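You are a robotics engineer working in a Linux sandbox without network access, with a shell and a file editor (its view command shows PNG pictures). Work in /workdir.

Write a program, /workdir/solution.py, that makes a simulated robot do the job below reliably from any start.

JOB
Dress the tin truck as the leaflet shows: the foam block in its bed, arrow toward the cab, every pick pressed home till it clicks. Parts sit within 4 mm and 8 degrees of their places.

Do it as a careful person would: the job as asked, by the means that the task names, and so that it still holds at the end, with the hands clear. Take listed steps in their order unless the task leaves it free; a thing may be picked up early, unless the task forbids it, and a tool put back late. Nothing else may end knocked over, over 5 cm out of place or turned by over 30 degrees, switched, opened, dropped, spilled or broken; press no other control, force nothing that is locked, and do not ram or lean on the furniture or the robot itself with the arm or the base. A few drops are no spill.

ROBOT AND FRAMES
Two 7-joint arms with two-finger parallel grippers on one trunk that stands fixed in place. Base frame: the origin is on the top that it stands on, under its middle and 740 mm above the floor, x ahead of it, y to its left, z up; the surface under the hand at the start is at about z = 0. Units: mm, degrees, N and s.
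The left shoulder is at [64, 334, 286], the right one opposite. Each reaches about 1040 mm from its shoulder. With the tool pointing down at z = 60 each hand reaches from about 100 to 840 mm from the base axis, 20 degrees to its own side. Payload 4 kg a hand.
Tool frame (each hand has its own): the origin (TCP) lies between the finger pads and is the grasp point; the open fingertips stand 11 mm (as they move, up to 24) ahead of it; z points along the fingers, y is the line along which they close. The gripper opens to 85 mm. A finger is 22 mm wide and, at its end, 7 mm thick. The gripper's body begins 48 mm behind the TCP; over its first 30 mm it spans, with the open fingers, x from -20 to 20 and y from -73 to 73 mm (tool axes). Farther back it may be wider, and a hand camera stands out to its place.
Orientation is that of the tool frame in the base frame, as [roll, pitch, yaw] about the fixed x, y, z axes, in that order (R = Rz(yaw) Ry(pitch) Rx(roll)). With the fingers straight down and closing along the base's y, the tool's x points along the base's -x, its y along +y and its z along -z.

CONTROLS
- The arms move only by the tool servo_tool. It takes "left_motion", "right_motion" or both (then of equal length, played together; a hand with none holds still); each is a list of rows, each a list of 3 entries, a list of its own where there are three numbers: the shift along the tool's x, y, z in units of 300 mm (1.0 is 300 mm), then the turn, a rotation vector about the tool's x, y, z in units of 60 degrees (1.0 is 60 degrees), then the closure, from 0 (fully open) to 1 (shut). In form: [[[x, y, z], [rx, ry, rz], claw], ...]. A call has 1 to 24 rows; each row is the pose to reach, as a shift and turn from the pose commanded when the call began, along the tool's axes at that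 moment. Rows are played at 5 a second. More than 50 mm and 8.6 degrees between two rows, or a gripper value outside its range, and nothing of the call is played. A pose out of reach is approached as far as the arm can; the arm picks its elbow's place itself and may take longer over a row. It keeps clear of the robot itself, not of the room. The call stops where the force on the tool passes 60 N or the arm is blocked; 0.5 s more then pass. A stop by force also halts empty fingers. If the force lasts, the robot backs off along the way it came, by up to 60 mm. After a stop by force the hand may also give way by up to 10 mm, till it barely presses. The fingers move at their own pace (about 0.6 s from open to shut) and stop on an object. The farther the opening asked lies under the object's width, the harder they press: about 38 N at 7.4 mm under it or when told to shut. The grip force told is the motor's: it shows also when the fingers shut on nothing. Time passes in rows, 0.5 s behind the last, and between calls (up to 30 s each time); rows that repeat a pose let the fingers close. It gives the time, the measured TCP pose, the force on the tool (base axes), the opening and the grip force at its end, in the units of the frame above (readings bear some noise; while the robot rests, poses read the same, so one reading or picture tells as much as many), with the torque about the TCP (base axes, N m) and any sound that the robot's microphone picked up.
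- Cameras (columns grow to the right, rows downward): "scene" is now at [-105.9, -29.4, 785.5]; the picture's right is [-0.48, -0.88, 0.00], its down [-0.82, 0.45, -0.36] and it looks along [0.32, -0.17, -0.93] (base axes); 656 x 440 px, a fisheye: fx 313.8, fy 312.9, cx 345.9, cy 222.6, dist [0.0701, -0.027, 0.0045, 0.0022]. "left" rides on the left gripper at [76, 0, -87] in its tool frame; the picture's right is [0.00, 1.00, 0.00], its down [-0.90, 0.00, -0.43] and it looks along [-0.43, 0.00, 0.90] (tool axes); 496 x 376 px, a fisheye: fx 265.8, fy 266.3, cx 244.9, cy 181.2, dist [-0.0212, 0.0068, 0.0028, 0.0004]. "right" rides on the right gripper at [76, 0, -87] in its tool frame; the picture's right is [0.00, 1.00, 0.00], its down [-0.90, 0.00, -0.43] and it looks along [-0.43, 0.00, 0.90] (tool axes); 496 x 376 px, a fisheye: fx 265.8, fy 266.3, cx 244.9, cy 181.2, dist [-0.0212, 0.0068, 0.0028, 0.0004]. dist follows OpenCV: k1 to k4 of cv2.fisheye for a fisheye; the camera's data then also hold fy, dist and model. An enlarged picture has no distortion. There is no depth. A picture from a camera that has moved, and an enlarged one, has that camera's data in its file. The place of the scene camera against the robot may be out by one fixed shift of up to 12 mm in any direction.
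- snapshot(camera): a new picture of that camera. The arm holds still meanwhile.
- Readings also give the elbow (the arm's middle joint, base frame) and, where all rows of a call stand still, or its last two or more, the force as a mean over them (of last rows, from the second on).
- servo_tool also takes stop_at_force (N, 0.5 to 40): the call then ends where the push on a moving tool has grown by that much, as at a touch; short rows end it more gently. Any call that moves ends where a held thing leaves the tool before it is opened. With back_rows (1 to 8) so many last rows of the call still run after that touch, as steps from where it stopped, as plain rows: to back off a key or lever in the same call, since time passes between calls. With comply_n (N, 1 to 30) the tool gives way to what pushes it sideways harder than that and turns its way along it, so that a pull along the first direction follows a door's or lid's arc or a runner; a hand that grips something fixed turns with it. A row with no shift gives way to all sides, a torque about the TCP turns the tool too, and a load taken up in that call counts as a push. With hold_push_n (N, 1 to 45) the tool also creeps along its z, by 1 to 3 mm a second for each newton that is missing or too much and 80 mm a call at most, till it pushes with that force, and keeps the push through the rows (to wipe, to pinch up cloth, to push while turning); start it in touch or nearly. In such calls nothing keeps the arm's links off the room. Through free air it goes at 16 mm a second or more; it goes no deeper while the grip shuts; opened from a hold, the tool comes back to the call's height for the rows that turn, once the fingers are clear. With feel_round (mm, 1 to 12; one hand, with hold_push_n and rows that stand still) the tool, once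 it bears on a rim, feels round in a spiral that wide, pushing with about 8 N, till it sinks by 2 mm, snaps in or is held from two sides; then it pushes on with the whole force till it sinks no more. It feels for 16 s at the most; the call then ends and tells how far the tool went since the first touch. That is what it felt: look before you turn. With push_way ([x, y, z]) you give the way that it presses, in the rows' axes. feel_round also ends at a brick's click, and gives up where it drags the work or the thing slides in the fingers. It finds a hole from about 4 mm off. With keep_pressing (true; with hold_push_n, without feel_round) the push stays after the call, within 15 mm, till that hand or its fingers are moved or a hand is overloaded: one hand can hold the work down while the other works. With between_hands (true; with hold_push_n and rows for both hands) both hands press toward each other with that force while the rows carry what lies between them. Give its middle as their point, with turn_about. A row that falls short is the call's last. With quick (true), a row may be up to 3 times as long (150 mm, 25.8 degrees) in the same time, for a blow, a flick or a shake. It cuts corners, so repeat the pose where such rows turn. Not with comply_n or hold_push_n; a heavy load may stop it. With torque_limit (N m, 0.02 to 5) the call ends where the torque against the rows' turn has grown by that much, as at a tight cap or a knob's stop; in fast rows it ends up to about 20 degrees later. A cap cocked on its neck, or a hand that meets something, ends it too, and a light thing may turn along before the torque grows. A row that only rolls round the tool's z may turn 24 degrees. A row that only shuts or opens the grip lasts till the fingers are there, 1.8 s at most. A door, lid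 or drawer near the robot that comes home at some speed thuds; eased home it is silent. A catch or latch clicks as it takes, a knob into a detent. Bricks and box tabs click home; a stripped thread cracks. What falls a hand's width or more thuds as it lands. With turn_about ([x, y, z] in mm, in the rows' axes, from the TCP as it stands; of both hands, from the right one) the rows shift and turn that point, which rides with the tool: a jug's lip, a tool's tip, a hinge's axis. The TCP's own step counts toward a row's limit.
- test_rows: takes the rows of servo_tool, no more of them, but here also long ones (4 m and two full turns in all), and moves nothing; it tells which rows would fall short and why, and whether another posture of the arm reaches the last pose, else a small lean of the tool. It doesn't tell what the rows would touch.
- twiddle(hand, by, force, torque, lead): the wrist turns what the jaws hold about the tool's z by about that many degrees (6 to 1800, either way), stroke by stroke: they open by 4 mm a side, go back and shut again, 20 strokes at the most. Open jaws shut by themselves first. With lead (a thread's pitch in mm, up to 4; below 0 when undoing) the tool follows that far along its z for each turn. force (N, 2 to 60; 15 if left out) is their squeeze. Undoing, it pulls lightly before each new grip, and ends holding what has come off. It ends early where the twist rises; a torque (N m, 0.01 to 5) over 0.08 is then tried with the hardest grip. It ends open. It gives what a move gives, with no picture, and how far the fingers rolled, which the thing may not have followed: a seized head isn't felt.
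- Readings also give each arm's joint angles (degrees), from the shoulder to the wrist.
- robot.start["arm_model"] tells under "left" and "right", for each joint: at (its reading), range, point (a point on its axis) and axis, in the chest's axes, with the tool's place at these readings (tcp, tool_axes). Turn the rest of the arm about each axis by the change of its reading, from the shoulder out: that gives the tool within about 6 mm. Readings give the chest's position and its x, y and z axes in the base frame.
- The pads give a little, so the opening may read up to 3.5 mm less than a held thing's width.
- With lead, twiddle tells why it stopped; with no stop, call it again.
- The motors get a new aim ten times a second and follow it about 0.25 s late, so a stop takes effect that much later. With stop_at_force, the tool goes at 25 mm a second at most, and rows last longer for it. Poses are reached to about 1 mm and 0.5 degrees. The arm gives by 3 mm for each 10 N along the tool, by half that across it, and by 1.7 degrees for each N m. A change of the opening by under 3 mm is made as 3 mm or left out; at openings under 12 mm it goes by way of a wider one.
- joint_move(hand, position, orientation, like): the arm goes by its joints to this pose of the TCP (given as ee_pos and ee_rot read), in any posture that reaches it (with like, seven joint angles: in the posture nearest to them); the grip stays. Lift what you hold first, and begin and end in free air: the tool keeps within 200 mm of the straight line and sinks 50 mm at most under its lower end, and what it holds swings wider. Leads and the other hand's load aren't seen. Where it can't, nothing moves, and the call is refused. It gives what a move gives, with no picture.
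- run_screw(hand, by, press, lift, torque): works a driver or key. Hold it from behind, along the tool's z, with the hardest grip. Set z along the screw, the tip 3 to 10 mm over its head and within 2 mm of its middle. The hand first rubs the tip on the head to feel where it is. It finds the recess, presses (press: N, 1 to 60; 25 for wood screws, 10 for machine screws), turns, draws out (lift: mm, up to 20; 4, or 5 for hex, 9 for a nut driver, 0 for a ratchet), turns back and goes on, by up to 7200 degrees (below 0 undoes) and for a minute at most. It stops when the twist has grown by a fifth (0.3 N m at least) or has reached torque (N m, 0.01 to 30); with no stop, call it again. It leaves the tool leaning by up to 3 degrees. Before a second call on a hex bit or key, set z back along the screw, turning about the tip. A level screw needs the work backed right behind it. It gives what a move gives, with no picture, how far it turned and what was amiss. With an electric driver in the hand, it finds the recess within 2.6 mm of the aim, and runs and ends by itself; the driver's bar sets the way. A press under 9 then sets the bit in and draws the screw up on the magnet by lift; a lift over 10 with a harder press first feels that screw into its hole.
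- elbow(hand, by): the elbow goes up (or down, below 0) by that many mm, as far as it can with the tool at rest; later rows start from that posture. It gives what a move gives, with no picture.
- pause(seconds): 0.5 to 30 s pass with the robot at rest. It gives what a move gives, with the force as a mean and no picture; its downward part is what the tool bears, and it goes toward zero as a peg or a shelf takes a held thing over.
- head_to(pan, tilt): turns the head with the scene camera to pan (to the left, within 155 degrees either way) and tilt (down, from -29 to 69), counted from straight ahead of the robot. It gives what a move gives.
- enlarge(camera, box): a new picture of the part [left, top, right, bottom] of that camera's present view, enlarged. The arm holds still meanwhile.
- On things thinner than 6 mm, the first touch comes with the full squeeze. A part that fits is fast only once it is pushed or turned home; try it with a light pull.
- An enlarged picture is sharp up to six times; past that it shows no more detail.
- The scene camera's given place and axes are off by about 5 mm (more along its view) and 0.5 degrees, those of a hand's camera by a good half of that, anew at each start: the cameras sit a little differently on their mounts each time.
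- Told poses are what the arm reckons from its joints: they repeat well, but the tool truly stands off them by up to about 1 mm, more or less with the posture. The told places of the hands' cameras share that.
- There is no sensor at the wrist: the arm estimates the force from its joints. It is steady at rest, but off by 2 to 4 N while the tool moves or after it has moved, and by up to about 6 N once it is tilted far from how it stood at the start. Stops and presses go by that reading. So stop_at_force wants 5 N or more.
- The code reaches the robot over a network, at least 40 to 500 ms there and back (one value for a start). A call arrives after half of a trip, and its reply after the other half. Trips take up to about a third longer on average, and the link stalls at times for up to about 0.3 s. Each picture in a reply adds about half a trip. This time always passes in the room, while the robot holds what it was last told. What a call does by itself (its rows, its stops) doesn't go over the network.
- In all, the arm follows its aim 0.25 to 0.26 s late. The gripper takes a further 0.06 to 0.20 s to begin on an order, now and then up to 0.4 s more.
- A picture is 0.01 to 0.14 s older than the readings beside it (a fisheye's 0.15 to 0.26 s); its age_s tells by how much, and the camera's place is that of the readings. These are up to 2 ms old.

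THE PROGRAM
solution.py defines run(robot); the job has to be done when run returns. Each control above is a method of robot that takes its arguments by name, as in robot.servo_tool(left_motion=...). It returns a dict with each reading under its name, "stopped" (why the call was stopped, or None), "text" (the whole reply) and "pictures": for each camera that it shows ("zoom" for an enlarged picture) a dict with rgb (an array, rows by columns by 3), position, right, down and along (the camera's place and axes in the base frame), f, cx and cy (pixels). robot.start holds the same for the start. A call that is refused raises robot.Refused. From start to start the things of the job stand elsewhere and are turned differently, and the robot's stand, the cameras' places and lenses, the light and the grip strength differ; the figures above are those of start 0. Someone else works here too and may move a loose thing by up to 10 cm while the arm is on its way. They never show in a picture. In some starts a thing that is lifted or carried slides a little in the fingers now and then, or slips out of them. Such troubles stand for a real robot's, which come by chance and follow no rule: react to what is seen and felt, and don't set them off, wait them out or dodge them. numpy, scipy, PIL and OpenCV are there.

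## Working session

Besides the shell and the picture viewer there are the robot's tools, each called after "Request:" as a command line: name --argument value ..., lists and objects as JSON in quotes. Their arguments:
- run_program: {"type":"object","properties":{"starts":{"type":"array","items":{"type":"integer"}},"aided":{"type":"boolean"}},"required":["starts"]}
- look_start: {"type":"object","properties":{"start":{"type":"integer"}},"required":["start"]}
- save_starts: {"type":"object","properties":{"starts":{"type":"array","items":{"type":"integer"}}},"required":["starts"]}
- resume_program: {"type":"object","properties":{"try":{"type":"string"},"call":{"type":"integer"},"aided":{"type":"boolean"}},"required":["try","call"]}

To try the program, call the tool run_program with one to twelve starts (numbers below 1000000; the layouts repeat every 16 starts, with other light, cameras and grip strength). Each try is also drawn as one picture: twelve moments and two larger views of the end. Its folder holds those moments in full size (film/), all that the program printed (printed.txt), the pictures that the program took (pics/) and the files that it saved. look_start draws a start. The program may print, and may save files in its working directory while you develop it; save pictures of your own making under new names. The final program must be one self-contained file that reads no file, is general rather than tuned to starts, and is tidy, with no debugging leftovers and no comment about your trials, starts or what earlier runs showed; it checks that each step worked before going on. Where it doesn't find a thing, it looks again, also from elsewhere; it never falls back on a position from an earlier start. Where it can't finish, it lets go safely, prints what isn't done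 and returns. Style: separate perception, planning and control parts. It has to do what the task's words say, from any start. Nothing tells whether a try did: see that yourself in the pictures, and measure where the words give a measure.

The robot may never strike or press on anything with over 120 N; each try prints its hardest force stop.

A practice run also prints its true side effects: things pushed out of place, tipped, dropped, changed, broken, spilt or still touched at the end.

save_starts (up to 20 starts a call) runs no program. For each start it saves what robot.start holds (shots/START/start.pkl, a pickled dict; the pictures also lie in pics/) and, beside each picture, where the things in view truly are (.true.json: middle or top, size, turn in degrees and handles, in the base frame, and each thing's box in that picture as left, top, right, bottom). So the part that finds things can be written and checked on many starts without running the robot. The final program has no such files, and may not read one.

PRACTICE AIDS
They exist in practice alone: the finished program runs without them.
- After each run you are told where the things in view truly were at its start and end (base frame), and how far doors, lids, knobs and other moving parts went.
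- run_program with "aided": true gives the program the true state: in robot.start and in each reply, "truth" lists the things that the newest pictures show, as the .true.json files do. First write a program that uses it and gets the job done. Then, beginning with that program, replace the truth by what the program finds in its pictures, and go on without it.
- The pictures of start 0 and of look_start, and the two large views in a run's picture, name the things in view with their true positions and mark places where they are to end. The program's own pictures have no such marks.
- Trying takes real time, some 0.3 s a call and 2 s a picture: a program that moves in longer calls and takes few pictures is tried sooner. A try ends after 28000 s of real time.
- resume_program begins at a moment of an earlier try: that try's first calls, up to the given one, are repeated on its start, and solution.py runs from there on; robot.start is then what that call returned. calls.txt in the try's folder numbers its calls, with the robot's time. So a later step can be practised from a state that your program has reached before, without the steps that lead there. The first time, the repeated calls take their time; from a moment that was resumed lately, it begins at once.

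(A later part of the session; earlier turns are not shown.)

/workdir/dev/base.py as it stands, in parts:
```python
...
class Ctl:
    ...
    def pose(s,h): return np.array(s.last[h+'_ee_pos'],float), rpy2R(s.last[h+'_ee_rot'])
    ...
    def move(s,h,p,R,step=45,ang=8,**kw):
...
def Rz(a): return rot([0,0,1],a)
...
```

View /workdir/tmp/o.png

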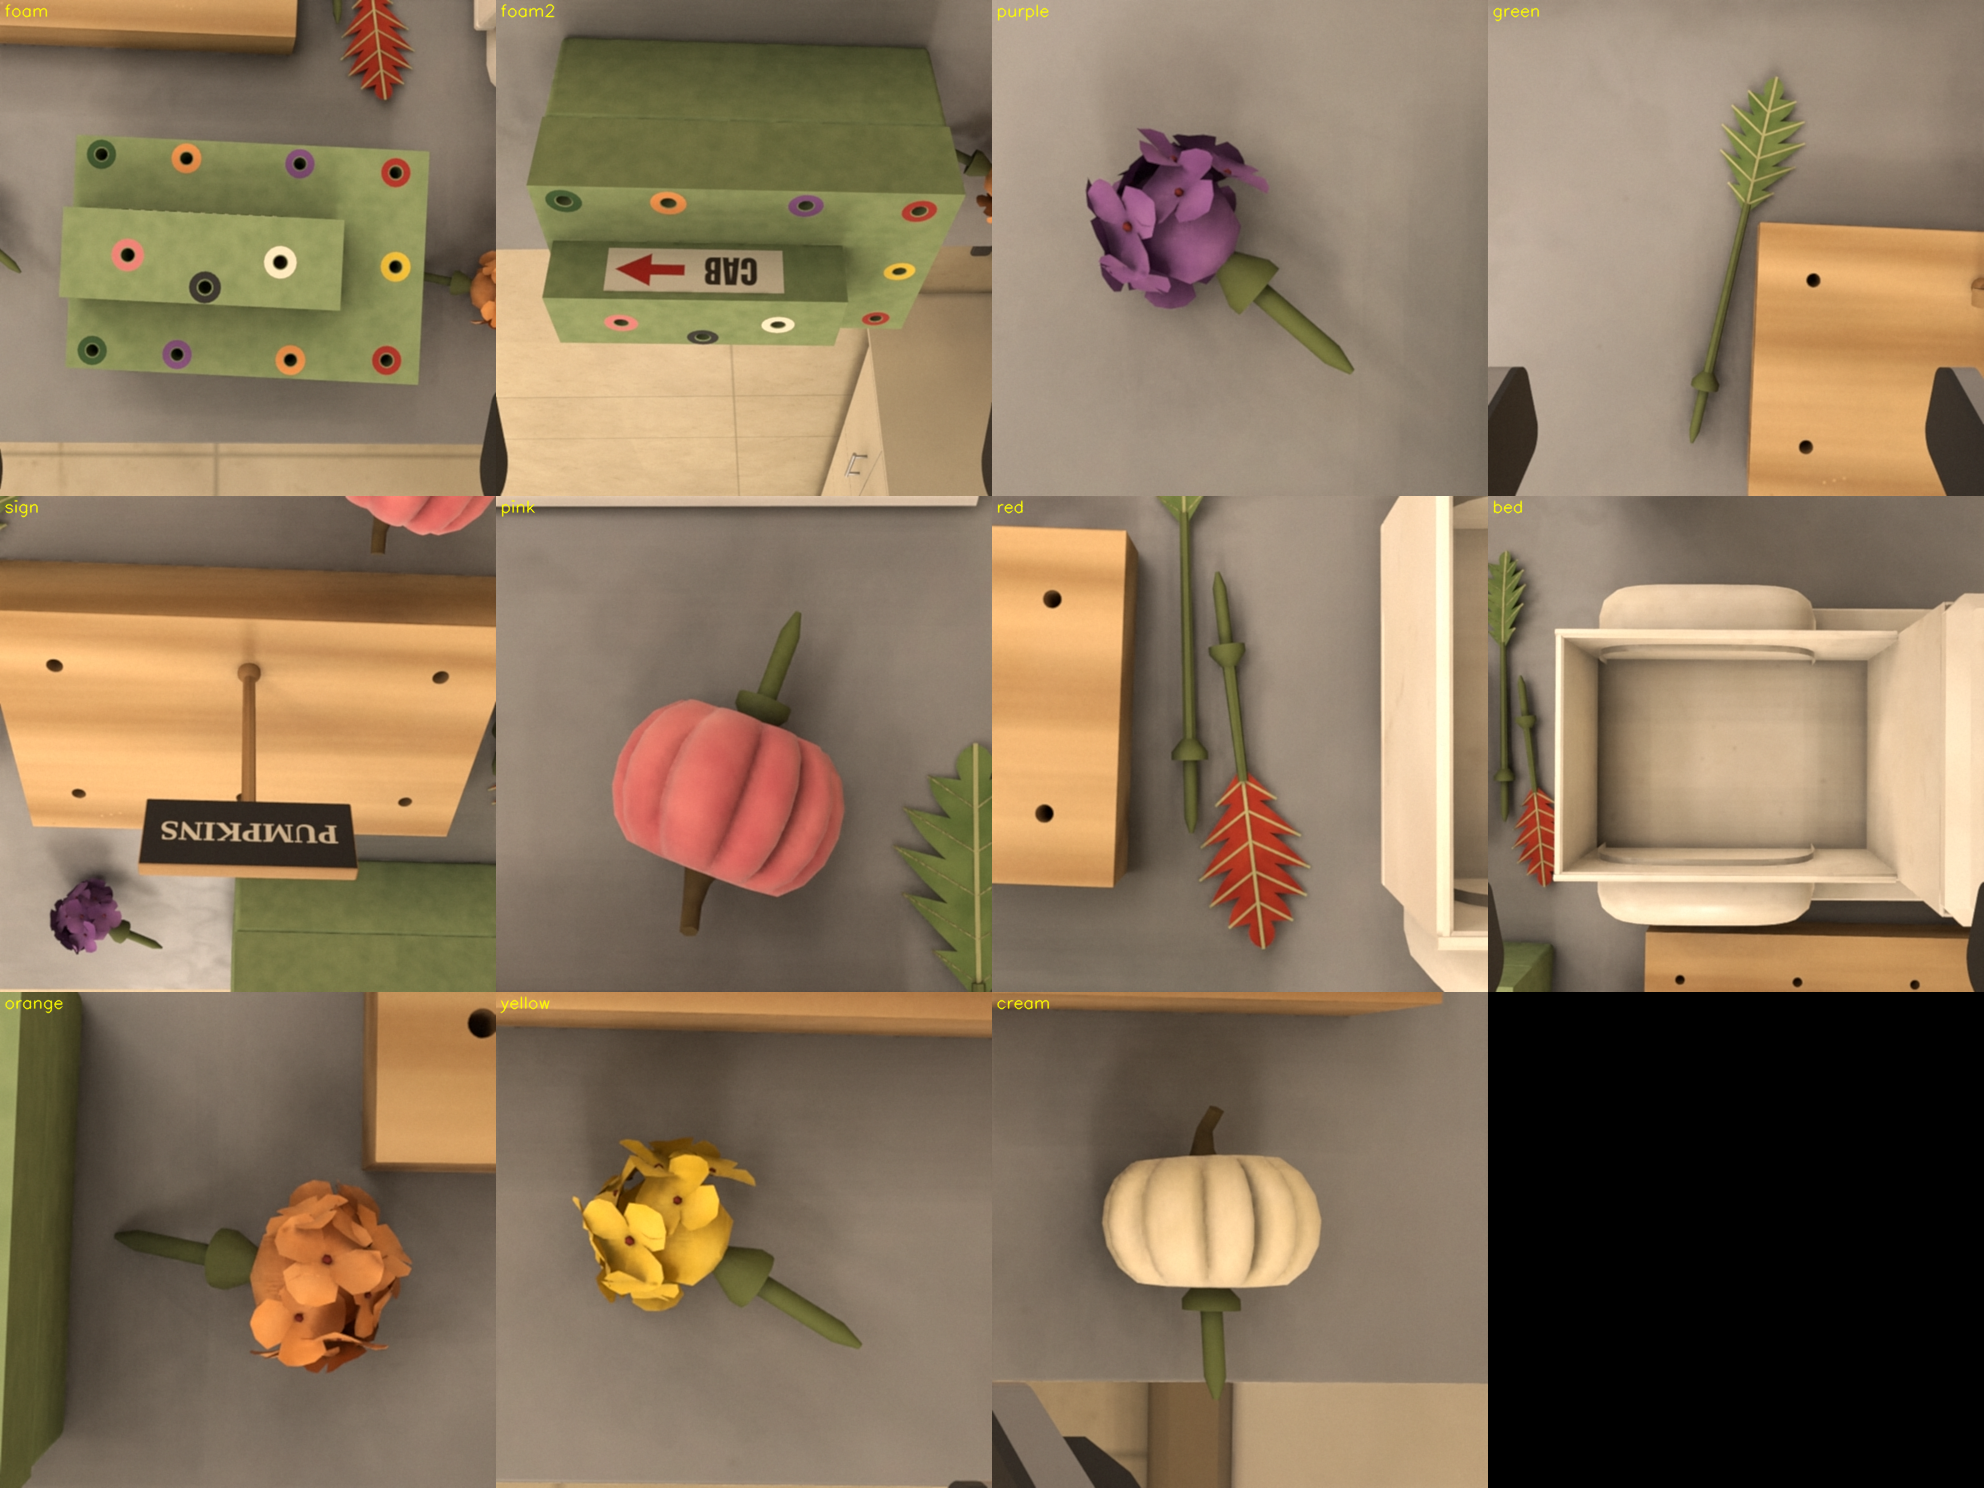

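```bash
cd /workdir; ls tmp; python3 - <<'E'
import json,glob,pickle,numpy as np,cv2
T=[]
for s in range(16):
    th={}
    for c in ('scene','left','right'):
        for t in json.load(open(f'shots/{s}/pics/000_{c}.true.json'))['things']:
            th[(t['name'],tuple(t['centre']))]=t
    st=pickle.load(open(f'shots/{s}/start.pkl','rb'))
    im=np.full((420,760,3),255,np.uint8)
    f=lambda x,y:(int((470-y)/2),int((700-x)/2))
    for t in th.values():
        if 'size' not in t: continue
        x,y,z=t['centre']; a=np.radians(t['yaw']); sx,sy,sz=t['size']; n=t['name']
        col=(0,140,255) if 'orange' in n else (160,0,160) if 'purple' in n else (0,220,220) if 'yellow' in n else (0,0,255) if 'red' in n else (0,160,0) if 'green' in n or 'foam' in n else (180,150,255) if 'pink' in n else (150,200,220) if 'cream' in n else (0,0,0)
        if 'leaf ' in n and t['tilt']>45: sy=sz
        if 'blossom' in n or 'pumpkin' in n:
            cv2.circle(im,f(x,y),int(sx/4),col,-1); cv2.putText(im,f"{t['tilt']}",f(x,y-25),0,0.35,(0,0,0))
        else:
            P=[(x+i*sx/2*np.cos(a)-j*sy/2*np.sin(a),y+i*sx/2*np.sin(a)+j*sy/2*np.cos(a)) for i,j in((1,1),(1,-1),(-1,-1),(-1,1))]
            cv2.polylines(im,[np.array([f(*p) for p in P])],True,col,1)
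            if 'leaf ' in n and abs(t['tilt']-91)>3: cv2.putText(im,f"{t['tilt']}",f(x,y-25),0,0.35,(0,0,0))
    for p in ((60,330),(60,-330),(0,0)): cv2.circle(im,f(*p),28,(128,128,128),1)
    for h in ('left','right'): cv2.drawMarker(im,f(*st[h+'_ee_pos'][:2]),(255,0,0),0,8)
    cv2.putText(im,f"{s} n={len(th)}",(5,15),0,0.5,(0,0,0)); cv2.rectangle(im,(0,0),(759,419),(0,0,0))
    print(s,st['left_ee_pos'],st['right_ee_pos'],st['left_ee_rot'],st['right_ee_rot'],st['head pan, tilt'],st['left_joint angles'],st['right_joint angles'])
    T.append(im)
cv2.imwrite('tmp/lay.png',np.vstack([np.hstack(T[i:i+3]+[T[0]*0]*(3-len(T[i:i+3]))) for i in range(0,16,3)]))
E
```

```text
ba.py
k.py
l2.png
leaflet.png
m.py
o.png
r.png
s.png
sc0.png
sc1.png
sc2.png
sc3.png
t.py
0 [459.2, -23.5, 399.4] [481.4, -444.9, 330.0] [180.0, 0.0, 179.9] [-179.9, 0.1, 180.0] [-28.5, 68.8] [42.8, 32.4, 3.5, 45.1, -1.9, 102.5, 139.8] [27.2, 26.1, 67.1, 82.9, -24.0, 86.4, -140.8]
1 [543.6, 11.8, 351.0] [88.5, -675.3, 397.5] [-180.0, 0.0, 180.0] [-179.9, 0.0, 179.9] [-33.3, 68.8] [30.8, 39.9, -6.9, 40.9, 4.5, 99.3, 144.6] [-77.6, 4.1, 8.6, 85.6, -0.6, 90.2, -93.9]
2 [368.3, 76.7, 403.8] [240.7, -624.1, 336.1] [-179.9, 0.1, 179.9] [180.0, 0.0, 179.9] [-32.8, 55.9] [28.2, 12.3, -14.5, 75.3, 3.1, 92.7, 137.8] [-48.9, 4.7, 10.7, 96.3, -0.9, 79.1, -120.3]
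3 [457.4, -48.7, 406.9] [436.0, -466.3, 413.0] [-180.0, 0.1, 180.0] [180.0, 0.0, -180.0] [-31.4, 64.9] [45.8, 35.9, 6.7, 37.5, -4.0, 106.7, 138.4] [22.3, 16.2, 60.1, 75.1, -14.1, 96.5, -144.8]
4 [453.1, -75.7, 412.8] [168.6, -662.2, 317.9] [-180.0, 0.0, 180.0] [179.9, -0.1, -179.9] [-12.9, 56.7] [46.8, 40.4, 4.0, 28.0, -2.8, 111.7, 135.2] [-50.9, 5.9, 23.8, 98.6, -2.4, 76.0, -104.7]
5 [458.6, 28.9, 421.1] [418.5, -404.0, 335.8] [-180.0, 0.0, -180.0] [180.0, 0.1, -180.0] [-35.8, 64.9] [36.0, 27.4, -1.9, 49.6, 0.9, 103.0, 142.6] [42.5, 12.4, 67.5, 94.3, -11.6, 81.0, -153.7]
6 [458.7, 38.1, 392.0] [335.7, -314.7, 393.7] [-179.9, 0.0, -179.9] [179.7, 0.1, -180.0] [-41.5, 50.2] [32.7, 25.8, -6.1, 57.7, 2.6, 96.5, 142.0] [93.4, -23.9, 60.1, 96.9, 20.4, 94.9, 146.4]
7 [452.7, -83.1, 333.0] [378.1, -500.4, 342.1] [-179.9, 0.0, 180.0] [-180.0, -0.1, -180.0] [-22.5, 57.7] [46.2, 37.4, 0.0, 48.5, -0.1, 94.0, 133.7] [-0.3, 7.0, 32.4, 93.4, -3.8, 80.7, -146.9]
8 [453.7, -78.4, 334.7] [397.1, -452.4, 391.7] [180.0, 0.0, -180.0] [179.9, -0.1, 179.9] [-48.4, 68.8] [46.7, 37.0, 1.8, 48.9, -1.1, 94.1, 134.7] [28.2, 7.7, 57.1, 85.8, -6.6, 90.1, -151.4]
9 [459.3, 11.8, 408.9] [329.5, -321.0, 423.2] [179.9, 0.0, 179.9] [-180.0, 0.0, 180.0] [-46.0, 59.4] [35.0, 29.2, -7.3, 49.2, 3.6, 101.9, 139.4] [93.0, -24.4, 57.4, 92.1, 20.8, 100.9, 146.0]
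10 [540.9, -55.0, 296.7] [381.9, -447.4, 341.2] [180.0, 0.0, 180.0] [180.0, 0.0, -180.0] [-21.8, 42.2] [35.0, 46.6, -11.4, 38.6, 8.3, 95.4, 137.9] [50.8, 18.1, 93.6, 97.2, -18.1, 84.3, -135.2]
11 [422.3, 181.9, 337.9] [422.6, -179.6, 354.5] [-180.0, 0.0, -180.0] [-180.0, -0.1, 180.0] [-37.2, 68.8] [4.9, 12.4, -21.6, 87.7, 4.6, 80.8, 153.2] [-8.5, 14.9, -40.8, 84.3, 9.7, 84.5, 147.8]
12 [539.1, -69.4, 297.2] [171.2, -662.4, 394.9] [180.0, 0.0, 180.0] [180.0, 0.0, -180.0] [-13.2, 63.0] [36.5, 48.3, -11.1, 35.0, 8.4, 97.1, 137.1] [-64.2, 4.7, 8.4, 85.5, -0.7, 89.8, -107.4]
13 [359.0, 114.7, 368.1] [401.9, -223.7, 337.1] [180.0, 0.0, -179.9] [179.9, 0.1, 179.9] [-49.5, 68.8] [15.0, 8.8, -24.5, 86.5, 3.7, 85.5, 140.3] [-38.8, 20.5, -76.5, 92.3, 20.1, 83.0, 140.6]
14 [453.5, 74.3, 347.5] [343.1, -305.9, 394.3] [-179.9, 0.0, 180.0] [-179.9, 0.1, 180.0] [-19.7, 58.8] [18.8, 23.4, -22.5, 71.3, 8.6, 86.9, 140.0] [95.3, -22.0, 62.7, 95.9, 19.6, 94.2, 147.2]
15 [454.0, -74.2, 361.2] [170.8, -662.4, 386.3] [179.9, 0.0, -180.0] [-179.9, 0.0, 180.0] [-18.2, 68.8] [45.1, 37.2, -1.2, 43.7, 0.8, 99.2, 134.0] [-66.7, 4.7, 5.6, 86.9, -0.4, 88.3, -107.8]
```

View /workdir/tmp/lay.png

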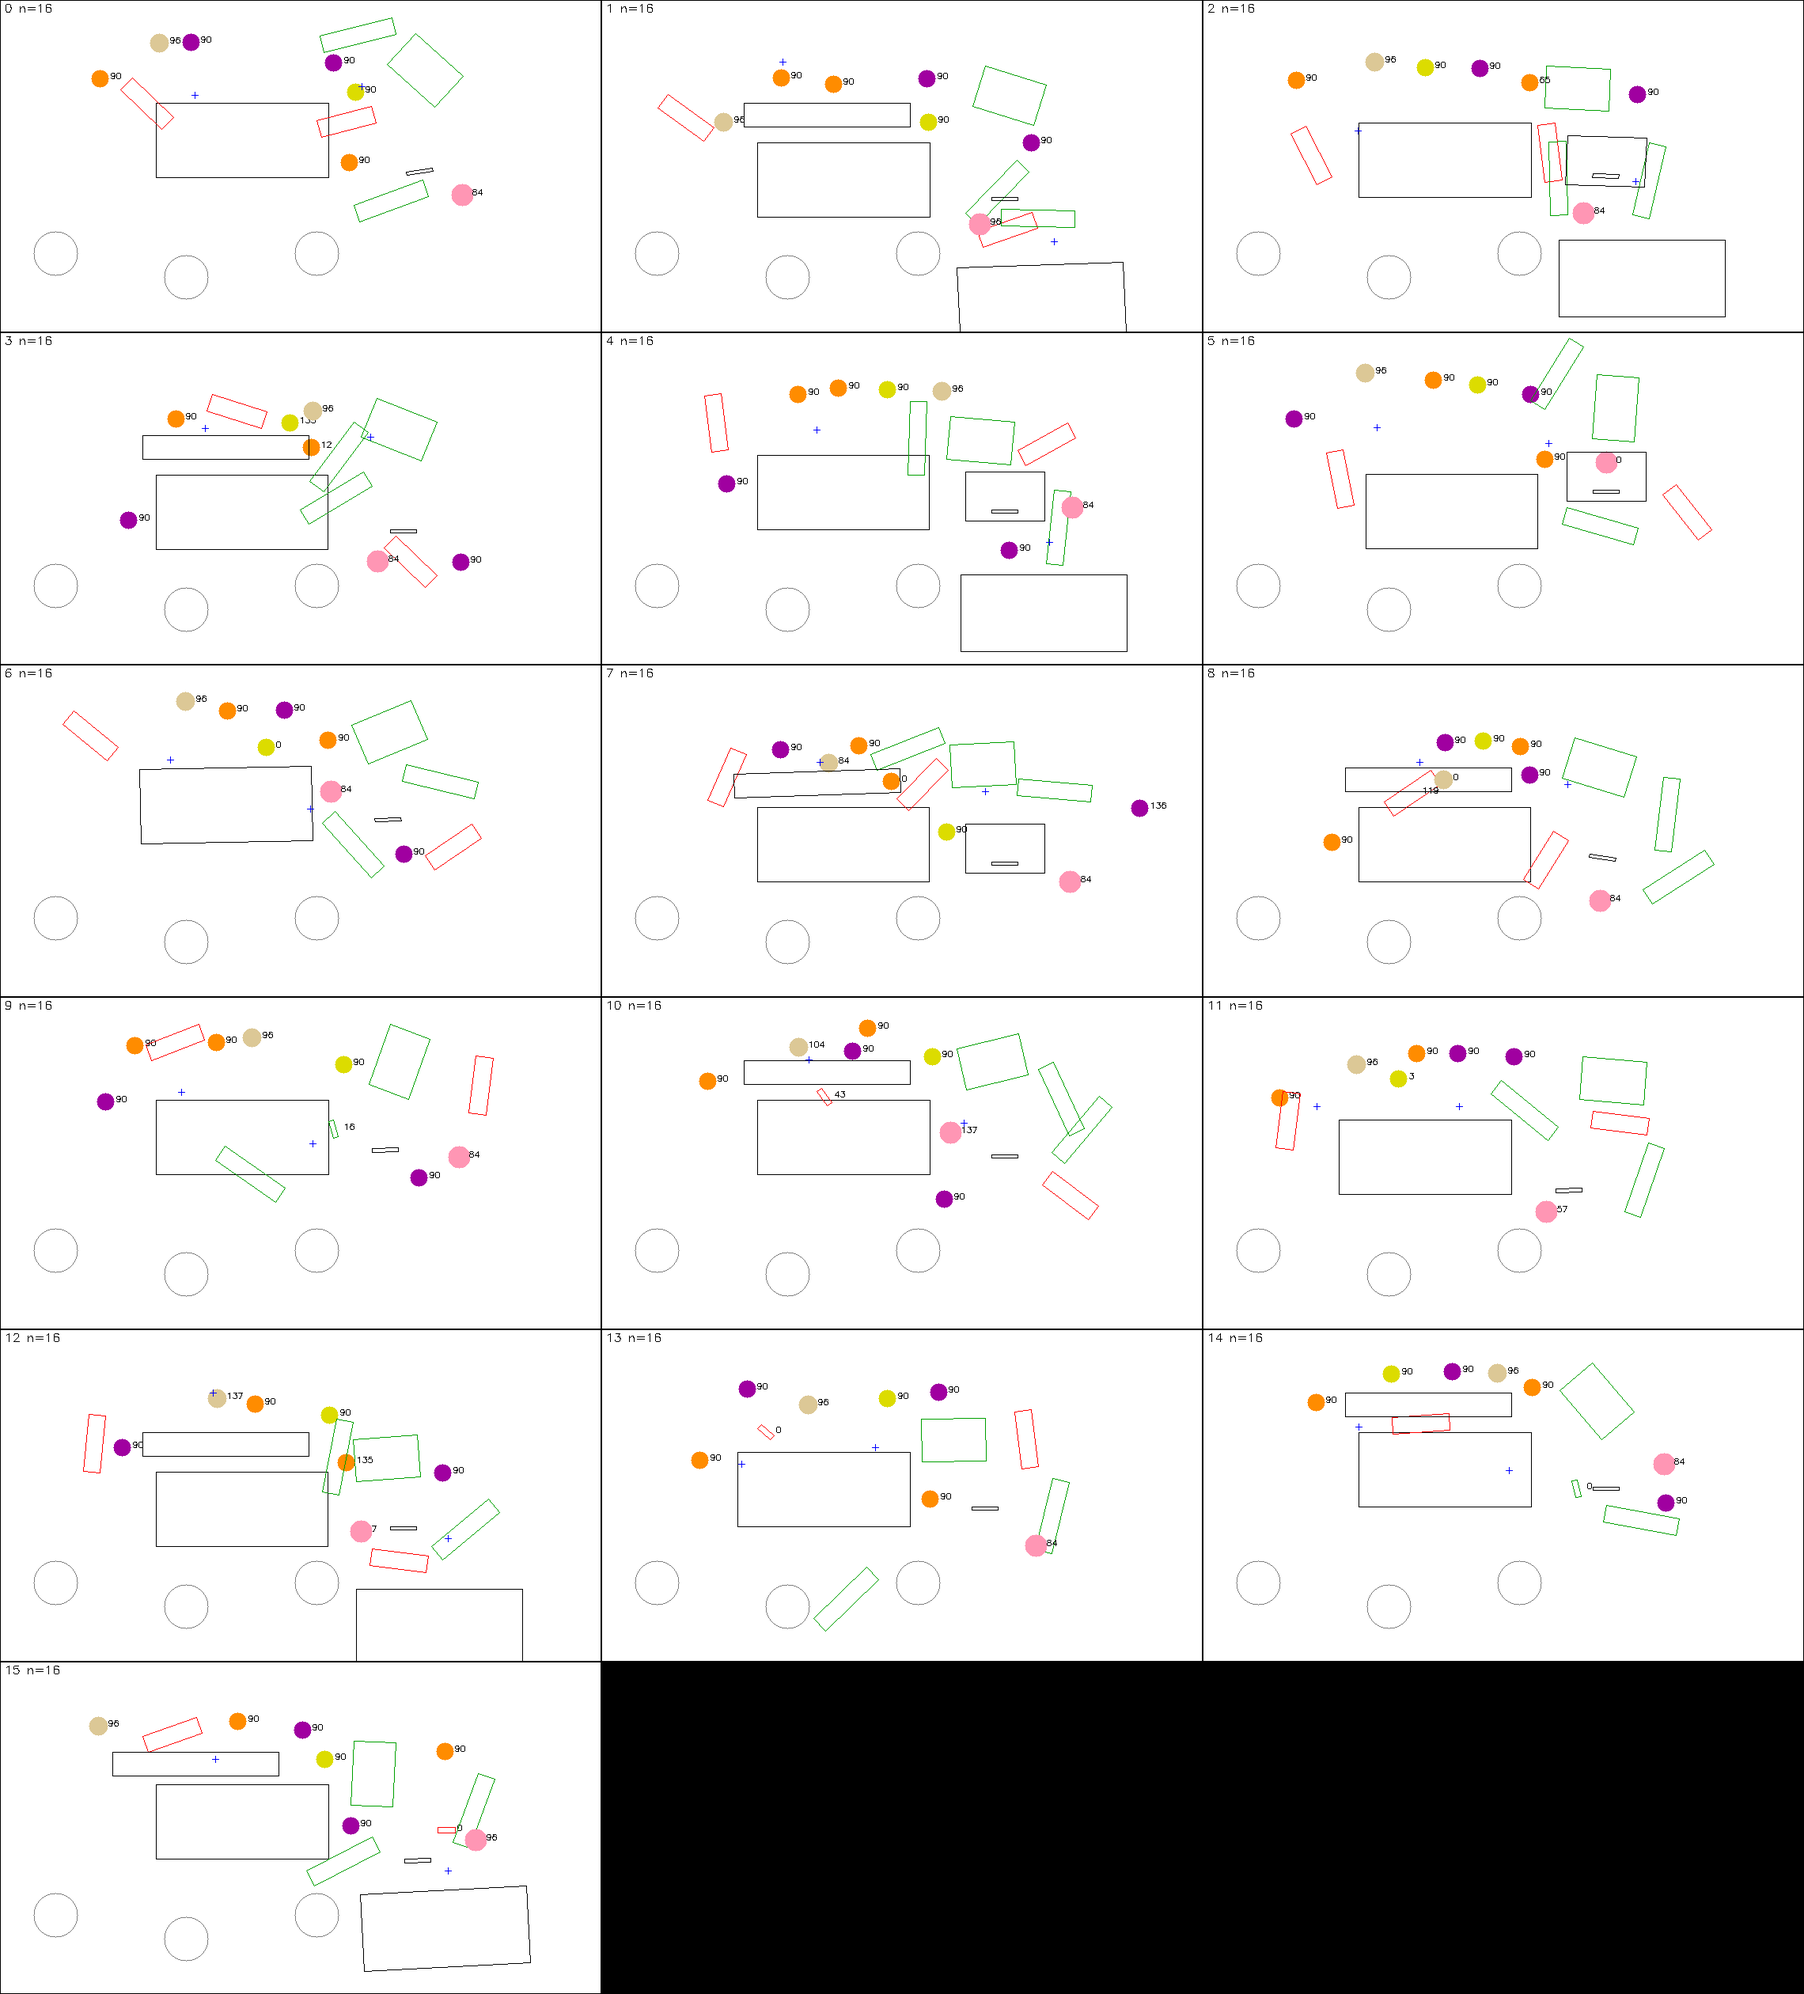

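```bash
cd /workdir; cat > dev/e7.py <<'E'
def run(robot):
    t0=time.time(); c=Ctl(robot); P={}
    p,R=c.pose('right')
    for k in range(3):
        t=time.time(); c.move('right',p+[0,0,40],R@Rz(30)); c.move('right',p,R); print('moves',time.time()-t,c.last['time_s'])
        t=time.time(); robot.snapshot(camera='right'); print('snap',time.time()-t)
        t=time.time(); robot.enlarge(camera='right',box=[100,0,320,220]); print('zoom',time.time()-t)
    import os
    t=time.time(); a=np.random.rand(500,500); [a@a for _ in range(20)]; print('cpu',time.time()-t,os.cpu_count())
    print('T',t0%10000,time.time()%10000)
E
cat dev/base.py dev/e7.py > solution.py
```

```text
(no output)
```

Request:
run_program --starts '[0,1,2,3,4,5]' --aided true

```text
start 0: the program ran to its end; ended at 11 s after 12 calls; force stops 0; side effects: none; picture: runs/011_start0/film.png
truly, at the start (base frame, mm): bare tin truck middle [345.0, -143.0, 124.0], turned 90.0 degrees; floral foam block middle [522.0, -605.0, 56.0], turned 48.0 degrees; orange blossom pick middle [290.0, -412.0, 23.0], turned 167.0 degrees; orange blossom pick middle [502.0, 217.0, 23.0], turned -72.0 degrees; purple blossom pick middle [542.0, -373.0, 23.0], turned -157.0 degrees; purple blossom pick middle [594.0, -12.0, 23.0], turned 119.0 degrees; yellow blossom pick middle [467.0, -428.0, 23.0], turned -90.0 degrees; short red leaf pick middle [392.0, -406.0, 6.0], turned -165.0 degrees; short red leaf pick middle [438.0, 98.0, 6.0], turned 136.0 degrees; tall green leaf pick middle [192.0, -519.0, 6.0], turned -160.0 degrees; tall green leaf pick middle [611.0, -435.0, 6.0], turned -166.0 degrees; pink pumpkin pick middle [208.0, -698.0, 27.0], turned -115.0 degrees; cream pumpkin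 pick middle [591.0, 67.0, 26.0], turned -93.0 degrees; black sign pick middle [266.0, -591.0, 69.0], turned 98.0 degrees; bare truck rear wheels middle [345.0, -285.0, 40.0], turned to -0.0 degrees (shut 0.0, open 360.0); bare truck front wheels middle [345.0, -10.0, 40.0], turned to -0.0 degrees (shut 0.0, open 360.0)
truly, at the end (base frame, mm): bare tin truck middle [345.0, -143.0, 124.0], turned 90.0 degrees; floral foam block middle [522.0, -605.0, 56.0], turned 48.0 degrees; orange blossom pick middle [290.0, -412.0, 23.0], turned 167.0 degrees; orange blossom pick middle [502.0, 217.0, 23.0], turned -72.0 degrees; purple blossom pick middle [542.0, -373.0, 23.0], turned -157.0 degrees; purple blossom pick middle [594.0, -12.0, 23.0], turned 119.0 degrees; yellow blossom pick middle [467.0, -428.0, 23.0], turned -90.0 degrees; short red leaf pick middle [392.0, -406.0, 6.0], turned -165.0 degrees; short red leaf pick middle [438.0, 98.0, 6.0], turned 136.0 degrees; tall green leaf pick middle [192.0, -519.0, 6.0], turned -160.0 degrees; tall green leaf pick middle [611.0, -435.0, 6.0], turned -166.0 degrees; pink pumpkin pick middle [208.0, -698.0, 27.0], turned -115.0 degrees; cream pumpkin pick middle [591.0, 67.0, 26.0], turned -93.0 degrees; black sign pick middle [266.0, -591.0, 69.0], turned 98.0 degrees; bare truck rear wheels middle [345.0, -285.0, 40.0], turned to -0.0 degrees (shut 0.0, open 360.0); bare truck front wheels middle [345.0, -10.0, 40.0], turned to -0.0 degrees (shut 0.0, open 360.0)
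truly, parts that move: bare truck rear wheels turns from 0 (shut) to 360 (open) degrees: -0 at the start, -0 to -0 on the way, -0 at the end; bare truck front wheels turns from 0 (shut) to 360 (open) degrees: -0 at the start, -0 to -0 on the way, -0 at the end
move right [ 481. -445.  370.] err [0.5 0.8 0.5] 0.3 [29.4, 28.2, 75.6, 76.4, -27.2, 95.0, -168.3]
move right [ 481. -445.  330.] err [-0.1 -0.4 -0.6] 0.4 [26.6, 26.1, 66.4, 82.8, -23.8, 86.6, -140.8]
moves 2.027491807937622 3.0
snap 1.5687997341156006
zoom 1.2198851108551025
move right [ 481. -445.  370.] err [ 0.5 -0.1  0.8] 0.4 [29.0, 28.0, 75.1, 76.4, -27.1, 95.0, -168.9]
move right [ 481. -445.  330.] err [-0.3  0.5 -0.8] 0.4 [26.7, 25.5, 65.9, 83.3, -23.6, 85.9, -141.1]
moves 1.9449653625488281 6.4
snap 1.9882898330688477
zoom 0.9394631385803223
move right [ 481. -445.  370.] err [-0.7 -0.3  0.8] 0.3 [28.9, 28.3, 75.7, 76.2, -27.5, 95.5, -168.0]
move right [ 481. -445.  330.] err [ 0.2 -0.2 -0.1] 0.5 [27.5, 25.8, 66.9, 83.3, -23.6, 85.7, -140.9]
moves 2.143610954284668 10.1
snap 1.4114949703216553
zoom 1.4080617427825928
cpu 0.08705282211303711 2
T 1671.3419089317322 1686.081651210785

start 1: the program ran to its end; ended at 11 s after 12 calls; force stops 0; side effects: none; picture: runs/011_start1/film.png
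truly, at the start (base frame, mm): bare tin truck middle [245.0, -143.0, 124.0], turned 90.0 degrees; floral foam block middle [458.0, -562.0, 56.0], turned 73.0 degrees; orange blossom pick middle [488.0, -116.0, 23.0], turned -79.0 degrees; orange blossom pick middle [503.0, 16.0, 23.0], turned 145.0 degrees; purple blossom pick middle [339.0, -616.0, 23.0], turned 21.0 degrees; purple blossom pick middle [502.0, -353.0, 23.0], turned 61.0 degrees; yellow blossom pick middle [392.0, -356.0, 23.0], turned -5.0 degrees; short red leaf pick middle [119.0, -557.0, 6.0], turned -161.0 degrees; short red leaf pick middle [402.0, 256.0, 6.0], turned -36.0 degrees; tall green leaf pick middle [213.0, -531.0, 43.0], turned -134.0 degrees; tall green leaf pick middle [148.0, -634.0, 6.0], turned 179.0 degrees; pink pumpkin pick middle [134.0, -487.0, 28.0], turned -9.0 degrees; cream pumpkin pick middle [392.0, 161.0, 26.0], turned 49.0 degrees; black sign pick middle [197.0, -550.0, 69.0], turned 90.0 degrees; truck leaflet middle [-67.0, -643.0, 133.0], turned 92.0 degrees; long pick rack middle [410.0, -100.0, 17.0], turned 90.0 degrees
truly, at the end (base frame, mm): bare tin truck middle [245.0, -143.0, 124.0], turned 90.0 degrees; floral foam block middle [458.0, -562.0, 56.0], turned 73.0 degrees; orange blossom pick middle [488.0, -116.0, 23.0], turned -79.0 degrees; orange blossom pick middle [503.0, 16.0, 23.0], turned 145.0 degrees; purple blossom pick middle [339.0, -616.0, 23.0], turned 21.0 degrees; purple blossom pick middle [502.0, -353.0, 23.0], turned 61.0 degrees; yellow blossom pick middle [392.0, -356.0, 23.0], turned -5.0 degrees; short red leaf pick middle [119.0, -557.0, 6.0], turned -161.0 degrees; short red leaf pick middle [402.0, 256.0, 6.0], turned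 -36.0 degrees; tall green leaf pick middle [213.0, -531.0, 43.0], turned -134.0 degrees; tall green leaf pick middle [148.0, -634.0, 6.0], turned 179.0 degrees; pink pumpkin pick middle [134.0, -487.0, 28.0], turned -9.0 degrees; cream pumpkin pick middle [392.0, 161.0, 26.0], turned 49.0 degrees; black sign pick middle [197.0, -550.0, 69.0], turned 90.0 degrees; truck leaflet middle [-67.0, -643.0, 133.0], turned 92.0 degrees; long pick rack middle [410.0, -100.0, 17.0], turned 90.0 degrees
move right [  88. -675.  438.] err [ 0.2  0.2 -0.1] 0.3 [-75.6, 4.4, 11.2, 78.0, -1.0, 97.6, -123.3]
move right [  88. -675.  398.] err [ 0.2 -0.5 -0.3] 0.2 [-76.1, 4.2, 10.4, 85.6, -0.7, 90.3, -93.6]
moves 1.8231589794158936 2.9
snap 1.3856379985809326
zoom 1.0113797187805176
move right [  88. -675.  438.] err [-0.1  0.2  0.4] 0.6 [-73.8, 4.1, 12.9, 78.3, -0.8, 97.2, -123.9]
move right [  88. -675.  398.] err [-0.1  0.  -0.5] 0.1 [-74.5, 4.1, 12.2, 85.8, -0.9, 90.2, -93.3]
moves 2.3769195079803467 6.5
snap 1.1088883876800537
zoom 0.7915942668914795
move right [  88. -675.  438.] err [-0.1  0.5  0.9] 0.2 [-72.4, 4.2, 14.6, 78.1, -1.1, 97.6, -123.3]
move right [  88. -675.  398.] err [ 0.2  0.2 -0.6] 0.5 [-73.1, 4.4, 13.8, 85.5, -1.1, 90.6, -93.3]
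moves 1.8091955184936523 10.0
snap 1.2994537353515625
zoom 1.1874351501464844
cpu 0.08643293380737305 2
T 1692.826158285141 1705.7068648338318

start 2: the program ran to its end; ended at 10 s after 12 calls; force stops 0; side effects: none; picture: runs/011_start2/film.png
truly, at the start (base frame, mm): bare tin truck middle [295.0, -143.0, 124.0], turned 90.0 degrees; floral foam block middle [476.0, -478.0, 56.0], turned -93.0 degrees; orange blossom pick middle [491.0, -356.0, 16.0], turned -69.0 degrees; orange blossom pick middle [498.0, 234.0, 23.0], turned 160.0 degrees; purple blossom pick middle [462.0, -629.0, 23.0], turned 49.0 degrees; purple blossom pick middle [528.0, -230.0, 23.0], turned -63.0 degrees; yellow blossom pick middle [529.0, -92.0, 23.0], turned 59.0 degrees; short red leaf pick middle [314.0, -408.0, 6.0], turned 97.0 degrees; short red leaf pick middle [307.0, 195.0, 6.0], turned 117.0 degrees; tall green leaf pick middle [243.0, -659.0, 6.0], turned -103.0 degrees; tall green leaf pick middle [249.0, -429.0, 6.0], turned 91.0 degrees; pink pumpkin pick middle [161.0, -493.0, 27.0], turned 77.0 degrees; cream pumpkin pick middle [544.0, 35.0, 26.0], turned -180.0 degrees; black sign pick middle [255.0, -549.0, 69.0], turned 88.0 degrees; square pick rack middle [292.0, -550.0, 17.0], turned 88.0 degrees; truck leaflet middle [-4.0, -640.0, 133.0], turned 90.0 degrees
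truly, at the end (base frame, mm): bare tin truck middle [295.0, -143.0, 124.0], turned 90.0 degrees; floral foam block middle [476.0, -478.0, 56.0], turned -93.0 degrees; orange blossom pick middle [491.0, -356.0, 16.0], turned -69.0 degrees; orange blossom pick middle [498.0, 234.0, 23.0], turned 160.0 degrees; purple blossom pick middle [462.0, -629.0, 23.0], turned 49.0 degrees; purple blossom pick middle [528.0, -230.0, 23.0], turned -63.0 degrees; yellow blossom pick middle [529.0, -92.0, 23.0], turned 59.0 degrees; short red leaf pick middle [314.0, -408.0, 6.0], turned 97.0 degrees; short red leaf pick middle [307.0, 195.0, 6.0], turned 117.0 degrees; tall green leaf pick middle [243.0, -659.0, 6.0], turned -103.0 degrees; tall green leaf pick middle [249.0, -429.0, 6.0], turned 91.0 degrees; pink pumpkin pick middle [161.0, -493.0, 27.0], turned 77.0 degrees; cream pumpkin pick middle [544.0, 35.0, 26.0], turned -180.0 degrees; black sign pick middle [255.0, -549.0, 69.0], turned 88.0 degrees; square pick rack middle [292.0, -550.0, 17.0], turned 88.0 degrees; truck leaflet middle [-4.0, -640.0, 133.0], turned 90.0 degrees
move right [ 241. -624.  376.] err [0.1 0.2 0. ] 0.4 [-47.0, 3.9, 13.0, 89.8, -1.1, 86.3, -150.2]
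move right [ 241. -624.  336.] err [-0.1 -0.1 -0.6] 0.4 [-47.8, 5.0, 11.8, 96.0, -0.8, 79.4, -120.4]
moves 2.078883171081543 2.8
snap 1.4330496788024902
zoom 0.8842313289642334
move right [ 241. -624.  376.] err [-0.3  0.4  0.8] 0.3 [-45.7, 3.8, 13.9, 89.8, -0.7, 86.4, -150.5]
move right [ 241. -624.  336.] err [ 0.4  0.  -0.9] 0.2 [-46.9, 4.8, 13.0, 96.3, -1.2, 79.1, -119.9]
moves 2.0446410179138184 6.3
snap 1.9442884922027588
zoom 0.852522611618042
move right [ 241. -624.  376.] err [-0.4  0.   0.8] 0.3 [-44.7, 3.7, 15.1, 89.9, -0.8, 86.3, -150.3]
move right [ 241. -624.  336.] err [ 0.  -0.1 -0.8] 0.4 [-46.1, 5.0, 14.2, 96.1, -1.5, 79.4, -119.6]
moves 1.8216338157653809 9.7
snap 1.445495367050171
zoom 0.9019412994384766
cpu 0.08617186546325684 2
T 1673.5309991836548 1687.0244507789612

start 3: the program ran to its end; ended at 10 s after 12 calls; force stops 0; side effects: none; picture: runs/011_start3/film.png
truly, at the start (base frame, mm): bare tin truck middle [245.0, -142.0, 124.0], turned 90.0 degrees; floral foam block middle [454.0, -539.0, 56.0], turned -112.0 degrees; orange blossom pick middle [409.0, -316.0, 34.0], turned 11.0 degrees; orange blossom pick middle [481.0, 26.0, 23.0], turned -99.0 degrees; purple blossom pick middle [119.0, -694.0, 23.0], turned 133.0 degrees; purple blossom pick middle [226.0, 145.0, 23.0], turned -23.0 degrees; yellow blossom pick middle [471.0, -262.0, 32.0], turned -130.0 degrees; short red leaf pick middle [120.0, -568.0, 6.0], turned -44.0 degrees; short red leaf pick middle [500.0, -129.0, 6.0], turned -18.0 degrees; tall green leaf pick middle [385.0, -387.0, 6.0], turned -127.0 degrees; tall green leaf pick middle [281.0, -380.0, 6.0], turned -149.0 degrees; pink pumpkin pick middle [122.0, -485.0, 27.0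], turned 137.0 degrees; cream pumpkin pick middle [501.0, -320.0, 26.0], turned -133.0 degrees; black sign pick middle [197.0, -550.0, 69.0], turned 90.0 degrees; long pick rack middle [410.0, -100.0, 17.0], turned 90.0 degrees; bare truck front wheels middle [245.0, -10.0, 40.0], turned to -0.0 degrees (shut 0.0, open 360.0)
truly, at the end (base frame, mm): bare tin truck middle [245.0, -142.0, 124.0], turned 90.0 degrees; floral foam block middle [454.0, -539.0, 56.0], turned -112.0 degrees; orange blossom pick middle [409.0, -316.0, 34.0], turned 11.0 degrees; orange blossom pick middle [481.0, 26.0, 23.0], turned -99.0 degrees; purple blossom pick middle [119.0, -694.0, 23.0], turned 133.0 degrees; purple blossom pick middle [226.0, 145.0, 23.0], turned -23.0 degrees; yellow blossom pick middle [471.0, -262.0, 32.0], turned -130.0 degrees; short red leaf pick middle [120.0, -568.0, 6.0], turned -44.0 degrees; short red leaf pick middle [500.0, -129.0, 6.0], turned -18.0 degrees; tall green leaf pick middle [385.0, -387.0, 6.0], turned -127.0 degrees; tall green leaf pick middle [281.0, -380.0, 6.0], turned -149.0 degrees; pink pumpkin pick middle [122.0, -485.0, 27.0], turned 137.0 degrees; cream pumpkin pick middle [501.0, -320.0, 26.0], turned -133.0 degrees; black sign pick middle [197.0, -550.0, 69.0], turned 90.0 degrees; long pick rack middle [410.0, -100.0, 17.0], turned 90.0 degrees; bare truck front wheels middle [245.0, -10.0, 40.0], turned to -0.0 degrees (shut 0.0, open 360.0)
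truly, parts that move: bare truck front wheels turns from 0 (shut) to 360 (open) degrees: -0 at the start, -0 to -0 on the way, -0 at the end
move right [ 436. -466.  453.] err [-0.5 -0.2 -0.3] 0.3 [22.9, 18.8, 67.0, 66.6, -17.7, 105.2, -171.9]
move right [ 436. -466.  413.] err [-0.1 -0.1  0.1] 0.5 [22.2, 15.7, 59.5, 75.4, -13.8, 95.9, -145.0]
moves 2.1124653816223145 2.9
snap 1.4650249481201172
zoom 1.041001796722412
move right [ 436. -466.  453.] err [ 1.   0.6 -0.1] 0.2 [22.4, 18.8, 66.3, 66.3, -17.8, 105.4, -172.1]
move right [ 436. -466.  413.] err [-0.8  0.   0.3] 0.3 [21.6, 15.7, 58.8, 75.2, -13.5, 96.3, -145.0]
moves 2.058217763900757 6.3
snap 2.054382801055908
zoom 0.8984460830688477
move right [ 436. -466.  453.] err [ 1.  -0.4  0.1] 0.6 [22.6, 18.5, 65.8, 66.5, -17.2, 104.9, -173.1]
move right [ 436. -466.  413.] err [-0.2  0.5 -0.1] 0.6 [20.7, 16.0, 58.0, 74.7, -13.7, 96.8, -144.9]
moves 2.029367685317993 9.7
snap 1.3912036418914795
zoom 1.1903507709503174
cpu 0.08352947235107422 2
T 1672.5918843746185 1686.9164872169495

start 4: the program ran to its end; ended at 10 s after 12 calls; force stops 0; side effects: none; picture: runs/011_start4/film.png
truly, at the start (base frame, mm): bare tin truck middle [295.0, -142.0, 124.0], turned 90.0 degrees; floral foam block middle [426.0, -489.0, 56.0], turned 85.0 degrees; orange blossom pick middle [543.0, -27.0, 23.0], turned -84.0 degrees; orange blossom pick middle [560.0, -129.0, 23.0], turned -139.0 degrees; purple blossom pick middle [150.0, -561.0, 23.0], turned -118.0 degrees; purple blossom pick middle [317.0, 153.0, 23.0], turned 80.0 degrees; yellow blossom pick middle [555.0, -253.0, 23.0], turned 42.0 degrees; short red leaf pick middle [417.0, -656.0, 6.0], turned 29.0 degrees; short red leaf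 pick middle [471.0, 179.0, 6.0], turned -83.0 degrees; tall green leaf pick middle [206.0, -686.0, 6.0], turned -96.0 degrees; tall green leaf pick middle [432.0, -329.0, 6.0], turned 88.0 degrees; pink pumpkin pick middle [258.0, -721.0, 27.0], turned 101.0 degrees; cream pumpkin pick middle [551.0, -391.0, 26.0], turned 122.0 degrees; black sign pick middle [247.0, -550.0, 69.0], turned 90.0 degrees; truck leaflet middle [-10.0, -649.0, 133.0], turned 90.0 degrees; square pick rack middle [285.0, -550.0, 17.0], turned 90.0 degrees
truly, at the end (base frame, mm): bare tin truck middle [295.0, -142.0, 124.0], turned 90.0 degrees; floral foam block middle [426.0, -489.0, 56.0], turned 85.0 degrees; orange blossom pick middle [543.0, -27.0, 23.0], turned -84.0 degrees; orange blossom pick middle [560.0, -129.0, 23.0], turned -139.0 degrees; purple blossom pick middle [150.0, -561.0, 23.0], turned -118.0 degrees; purple blossom pick middle [317.0, 153.0, 23.0], turned 80.0 degrees; yellow blossom pick middle [555.0, -253.0, 23.0], turned 42.0 degrees; short red leaf pick middle [417.0, -656.0, 6.0], turned 29.0 degrees; short red leaf pick middle [471.0, 179.0, 6.0], turned -83.0 degrees; tall green leaf pick middle [206.0, -686.0, 6.0], turned -96.0 degrees; tall green leaf pick middle [432.0, -329.0, 6.0], turned 88.0 degrees; pink pumpkin pick middle [258.0, -721.0, 27.0], turned 101.0 degrees; cream pumpkin pick middle [551.0, -391.0, 26.0], turned 122.0 degrees; black sign pick middle [247.0, -550.0, 69.0], turned 90.0 degrees; truck leaflet middle [-10.0, -649.0, 133.0], turned 90.0 degrees; square pick rack middle [285.0, -550.0, 17.0], turned 90.0 degrees
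move right [ 169. -662.  358.] err [0.1 0.4 0.2] 0.5 [-48.3, 4.6, 26.2, 92.6, -1.9, 83.0, -135.4]
move right [ 169. -662.  318.] err [-0.4  0.1 -0.3] 0.5 [-50.4, 6.4, 24.7, 98.2, -2.7, 76.6, -104.1]
moves 1.6893045902252197 2.8
snap 1.2611901760101318
zoom 0.8548283576965332
move right [ 169. -662.  358.] err [ 0.1 -0.1  0.3] 0.1 [-47.5, 4.9, 27.3, 92.3, -2.2, 83.4, -135.1]
move right [ 169. -662.  318.] err [ 0.  -0.3  0. ] 0.3 [-49.5, 6.0, 25.6, 98.7, -2.9, 76.0, -104.0]
moves 1.7855618000030518 6.0
snap 1.519709825515747
zoom 0.8539471626281738
move right [ 169. -662.  358.] err [0.  0.7 0. ] 0.4 [-46.6, 4.6, 28.0, 92.8, -2.0, 83.0, -135.4]
move right [ 169. -662.  318.] err [ 0.1  0.3 -0.2] 0.6 [-48.6, 6.4, 26.4, 98.3, -2.7, 76.7, -104.4]
moves 1.693113088607788 9.2
snap 1.0793046951293945
zoom 0.8196325302124023
cpu 0.08336567878723145 2
T 1690.2522976398468 1701.89288854599

start 5: the program ran to its end; ended at 9 s after 12 calls; force stops 0; side effects: none; picture: runs/011_start5/film.png
truly, at the start (base frame, mm): bare tin truck middle [247.0, -160.0, 124.0], turned 90.0 degrees; floral foam block middle [508.0, -574.0, 56.0], turned -4.0 degrees; orange blossom pick middle [380.0, -394.0, 23.0], turned -2.0 degrees; orange blossom pick middle [579.0, -113.0, 23.0], turned 62.0 degrees; purple blossom pick middle [544.0, -359.0, 23.0], turned -171.0 degrees; purple blossom pick middle [481.0, 239.0, 23.0], turned -41.0 degrees; yellow blossom pick middle [567.0, -224.0, 23.0], turned 115.0 degrees; short red leaf pick middle [245.0, -755.0, 6.0], turned -52.0 degrees; short red leaf pick middle [329.0, 122.0, 6.0], turned 101.0 degrees; tall green leaf pick middle [210.0, -535.0, 6.0], turned 164.0 degrees; tall green leaf pick middle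 [595.0, -426.0, 5.0], turned 58.0 degrees; pink pumpkin pick middle [372.0, -550.0, 51.0], turned 90.0 degrees; cream pumpkin pick middle [597.0, 59.0, 26.0], turned -5.0 degrees; black sign pick middle [297.0, -550.0, 69.0], turned 90.0 degrees; bare truck rear wheels middle [248.0, -302.0, 40.0], turned to -0.0 degrees (shut 0.0, open 360.0); square pick rack middle [335.0, -550.0, 17.0], turned 90.0 degrees
truly, at the end (base frame, mm): bare tin truck middle [247.0, -160.0, 124.0], turned 90.0 degrees; floral foam block middle [508.0, -574.0, 56.0], turned -4.0 degrees; orange blossom pick middle [380.0, -394.0, 23.0], turned -2.0 degrees; orange blossom pick middle [579.0, -113.0, 23.0], turned 62.0 degrees; purple blossom pick middle [544.0, -359.0, 23.0], turned -171.0 degrees; purple blossom pick middle [481.0, 239.0, 23.0], turned -41.0 degrees; yellow blossom pick middle [567.0, -224.0, 23.0], turned 115.0 degrees; short red leaf pick middle [245.0, -755.0, 6.0], turned -52.0 degrees; short red leaf pick middle [329.0, 122.0, 6.0], turned 101.0 degrees; tall green leaf pick middle [210.0, -535.0, 6.0], turned 164.0 degrees; tall green leaf pick middle [595.0, -426.0, 5.0], turned 58.0 degrees; pink pumpkin pick middle [372.0, -550.0, 51.0], turned 90.0 degrees; cream pumpkin pick middle [597.0, 59.0, 26.0], turned -5.0 degrees; black sign pick middle [297.0, -550.0, 69.0], turned 90.0 degrees; bare truck rear wheels middle [248.0, -302.0, 40.0], turned to -0.0 degrees (shut 0.0, open 360.0); square pick rack middle [335.0, -550.0, 17.0], turned 90.0 degrees
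truly, parts that move: bare truck rear wheels turns from 0 (shut) to 360 (open) degrees: -0 at the start, -0 to -0 on the way, -0 at the end
move right [ 418. -404.  376.] err [0.7 0.1 0.5] 0.3 [51.2, 18.5, 86.5, 87.9, -18.4, 90.6, -175.2]
move right [ 418. -404.  336.] err [-0.3  0.4 -0.3] 0.2 [48.5, 16.8, 79.4, 94.5, -16.7, 82.8, -147.4]
moves 1.9982633590698242 2.9
snap 1.3191132545471191
zoom 1.1695795059204102
move right [ 418. -404.  376.] err [-0.2  0.1 -0.4] 0.3 [51.1, 25.5, 96.1, 87.9, -25.3, 94.5, -166.8]
move right [ 418. -404.  336.] err [0.1 0.4 0.3] 0.6 [50.8, 20.1, 86.3, 94.7, -20.6, 84.2, -142.3]
moves 1.7470612525939941 5.9
snap 1.6906650066375732
zoom 0.8117666244506836
move right [ 418. -404.  376.] err [ 0.3  0.5 -0.1] 0.4 [50.8, 27.0, 97.7, 87.7, -26.7, 95.6, -165.2]
move right [ 418. -404.  336.] err [-0.1 -0.3  0.3] 0.4 [51.3, 21.4, 88.4, 94.8, -21.7, 84.7, -140.9]
moves 2.026489496231079 8.9
snap 1.2493793964385986
zoom 0.8566474914550781
cpu 0.1360311508178711 2
T 1671.6663765907288 1684.6720440387726
```

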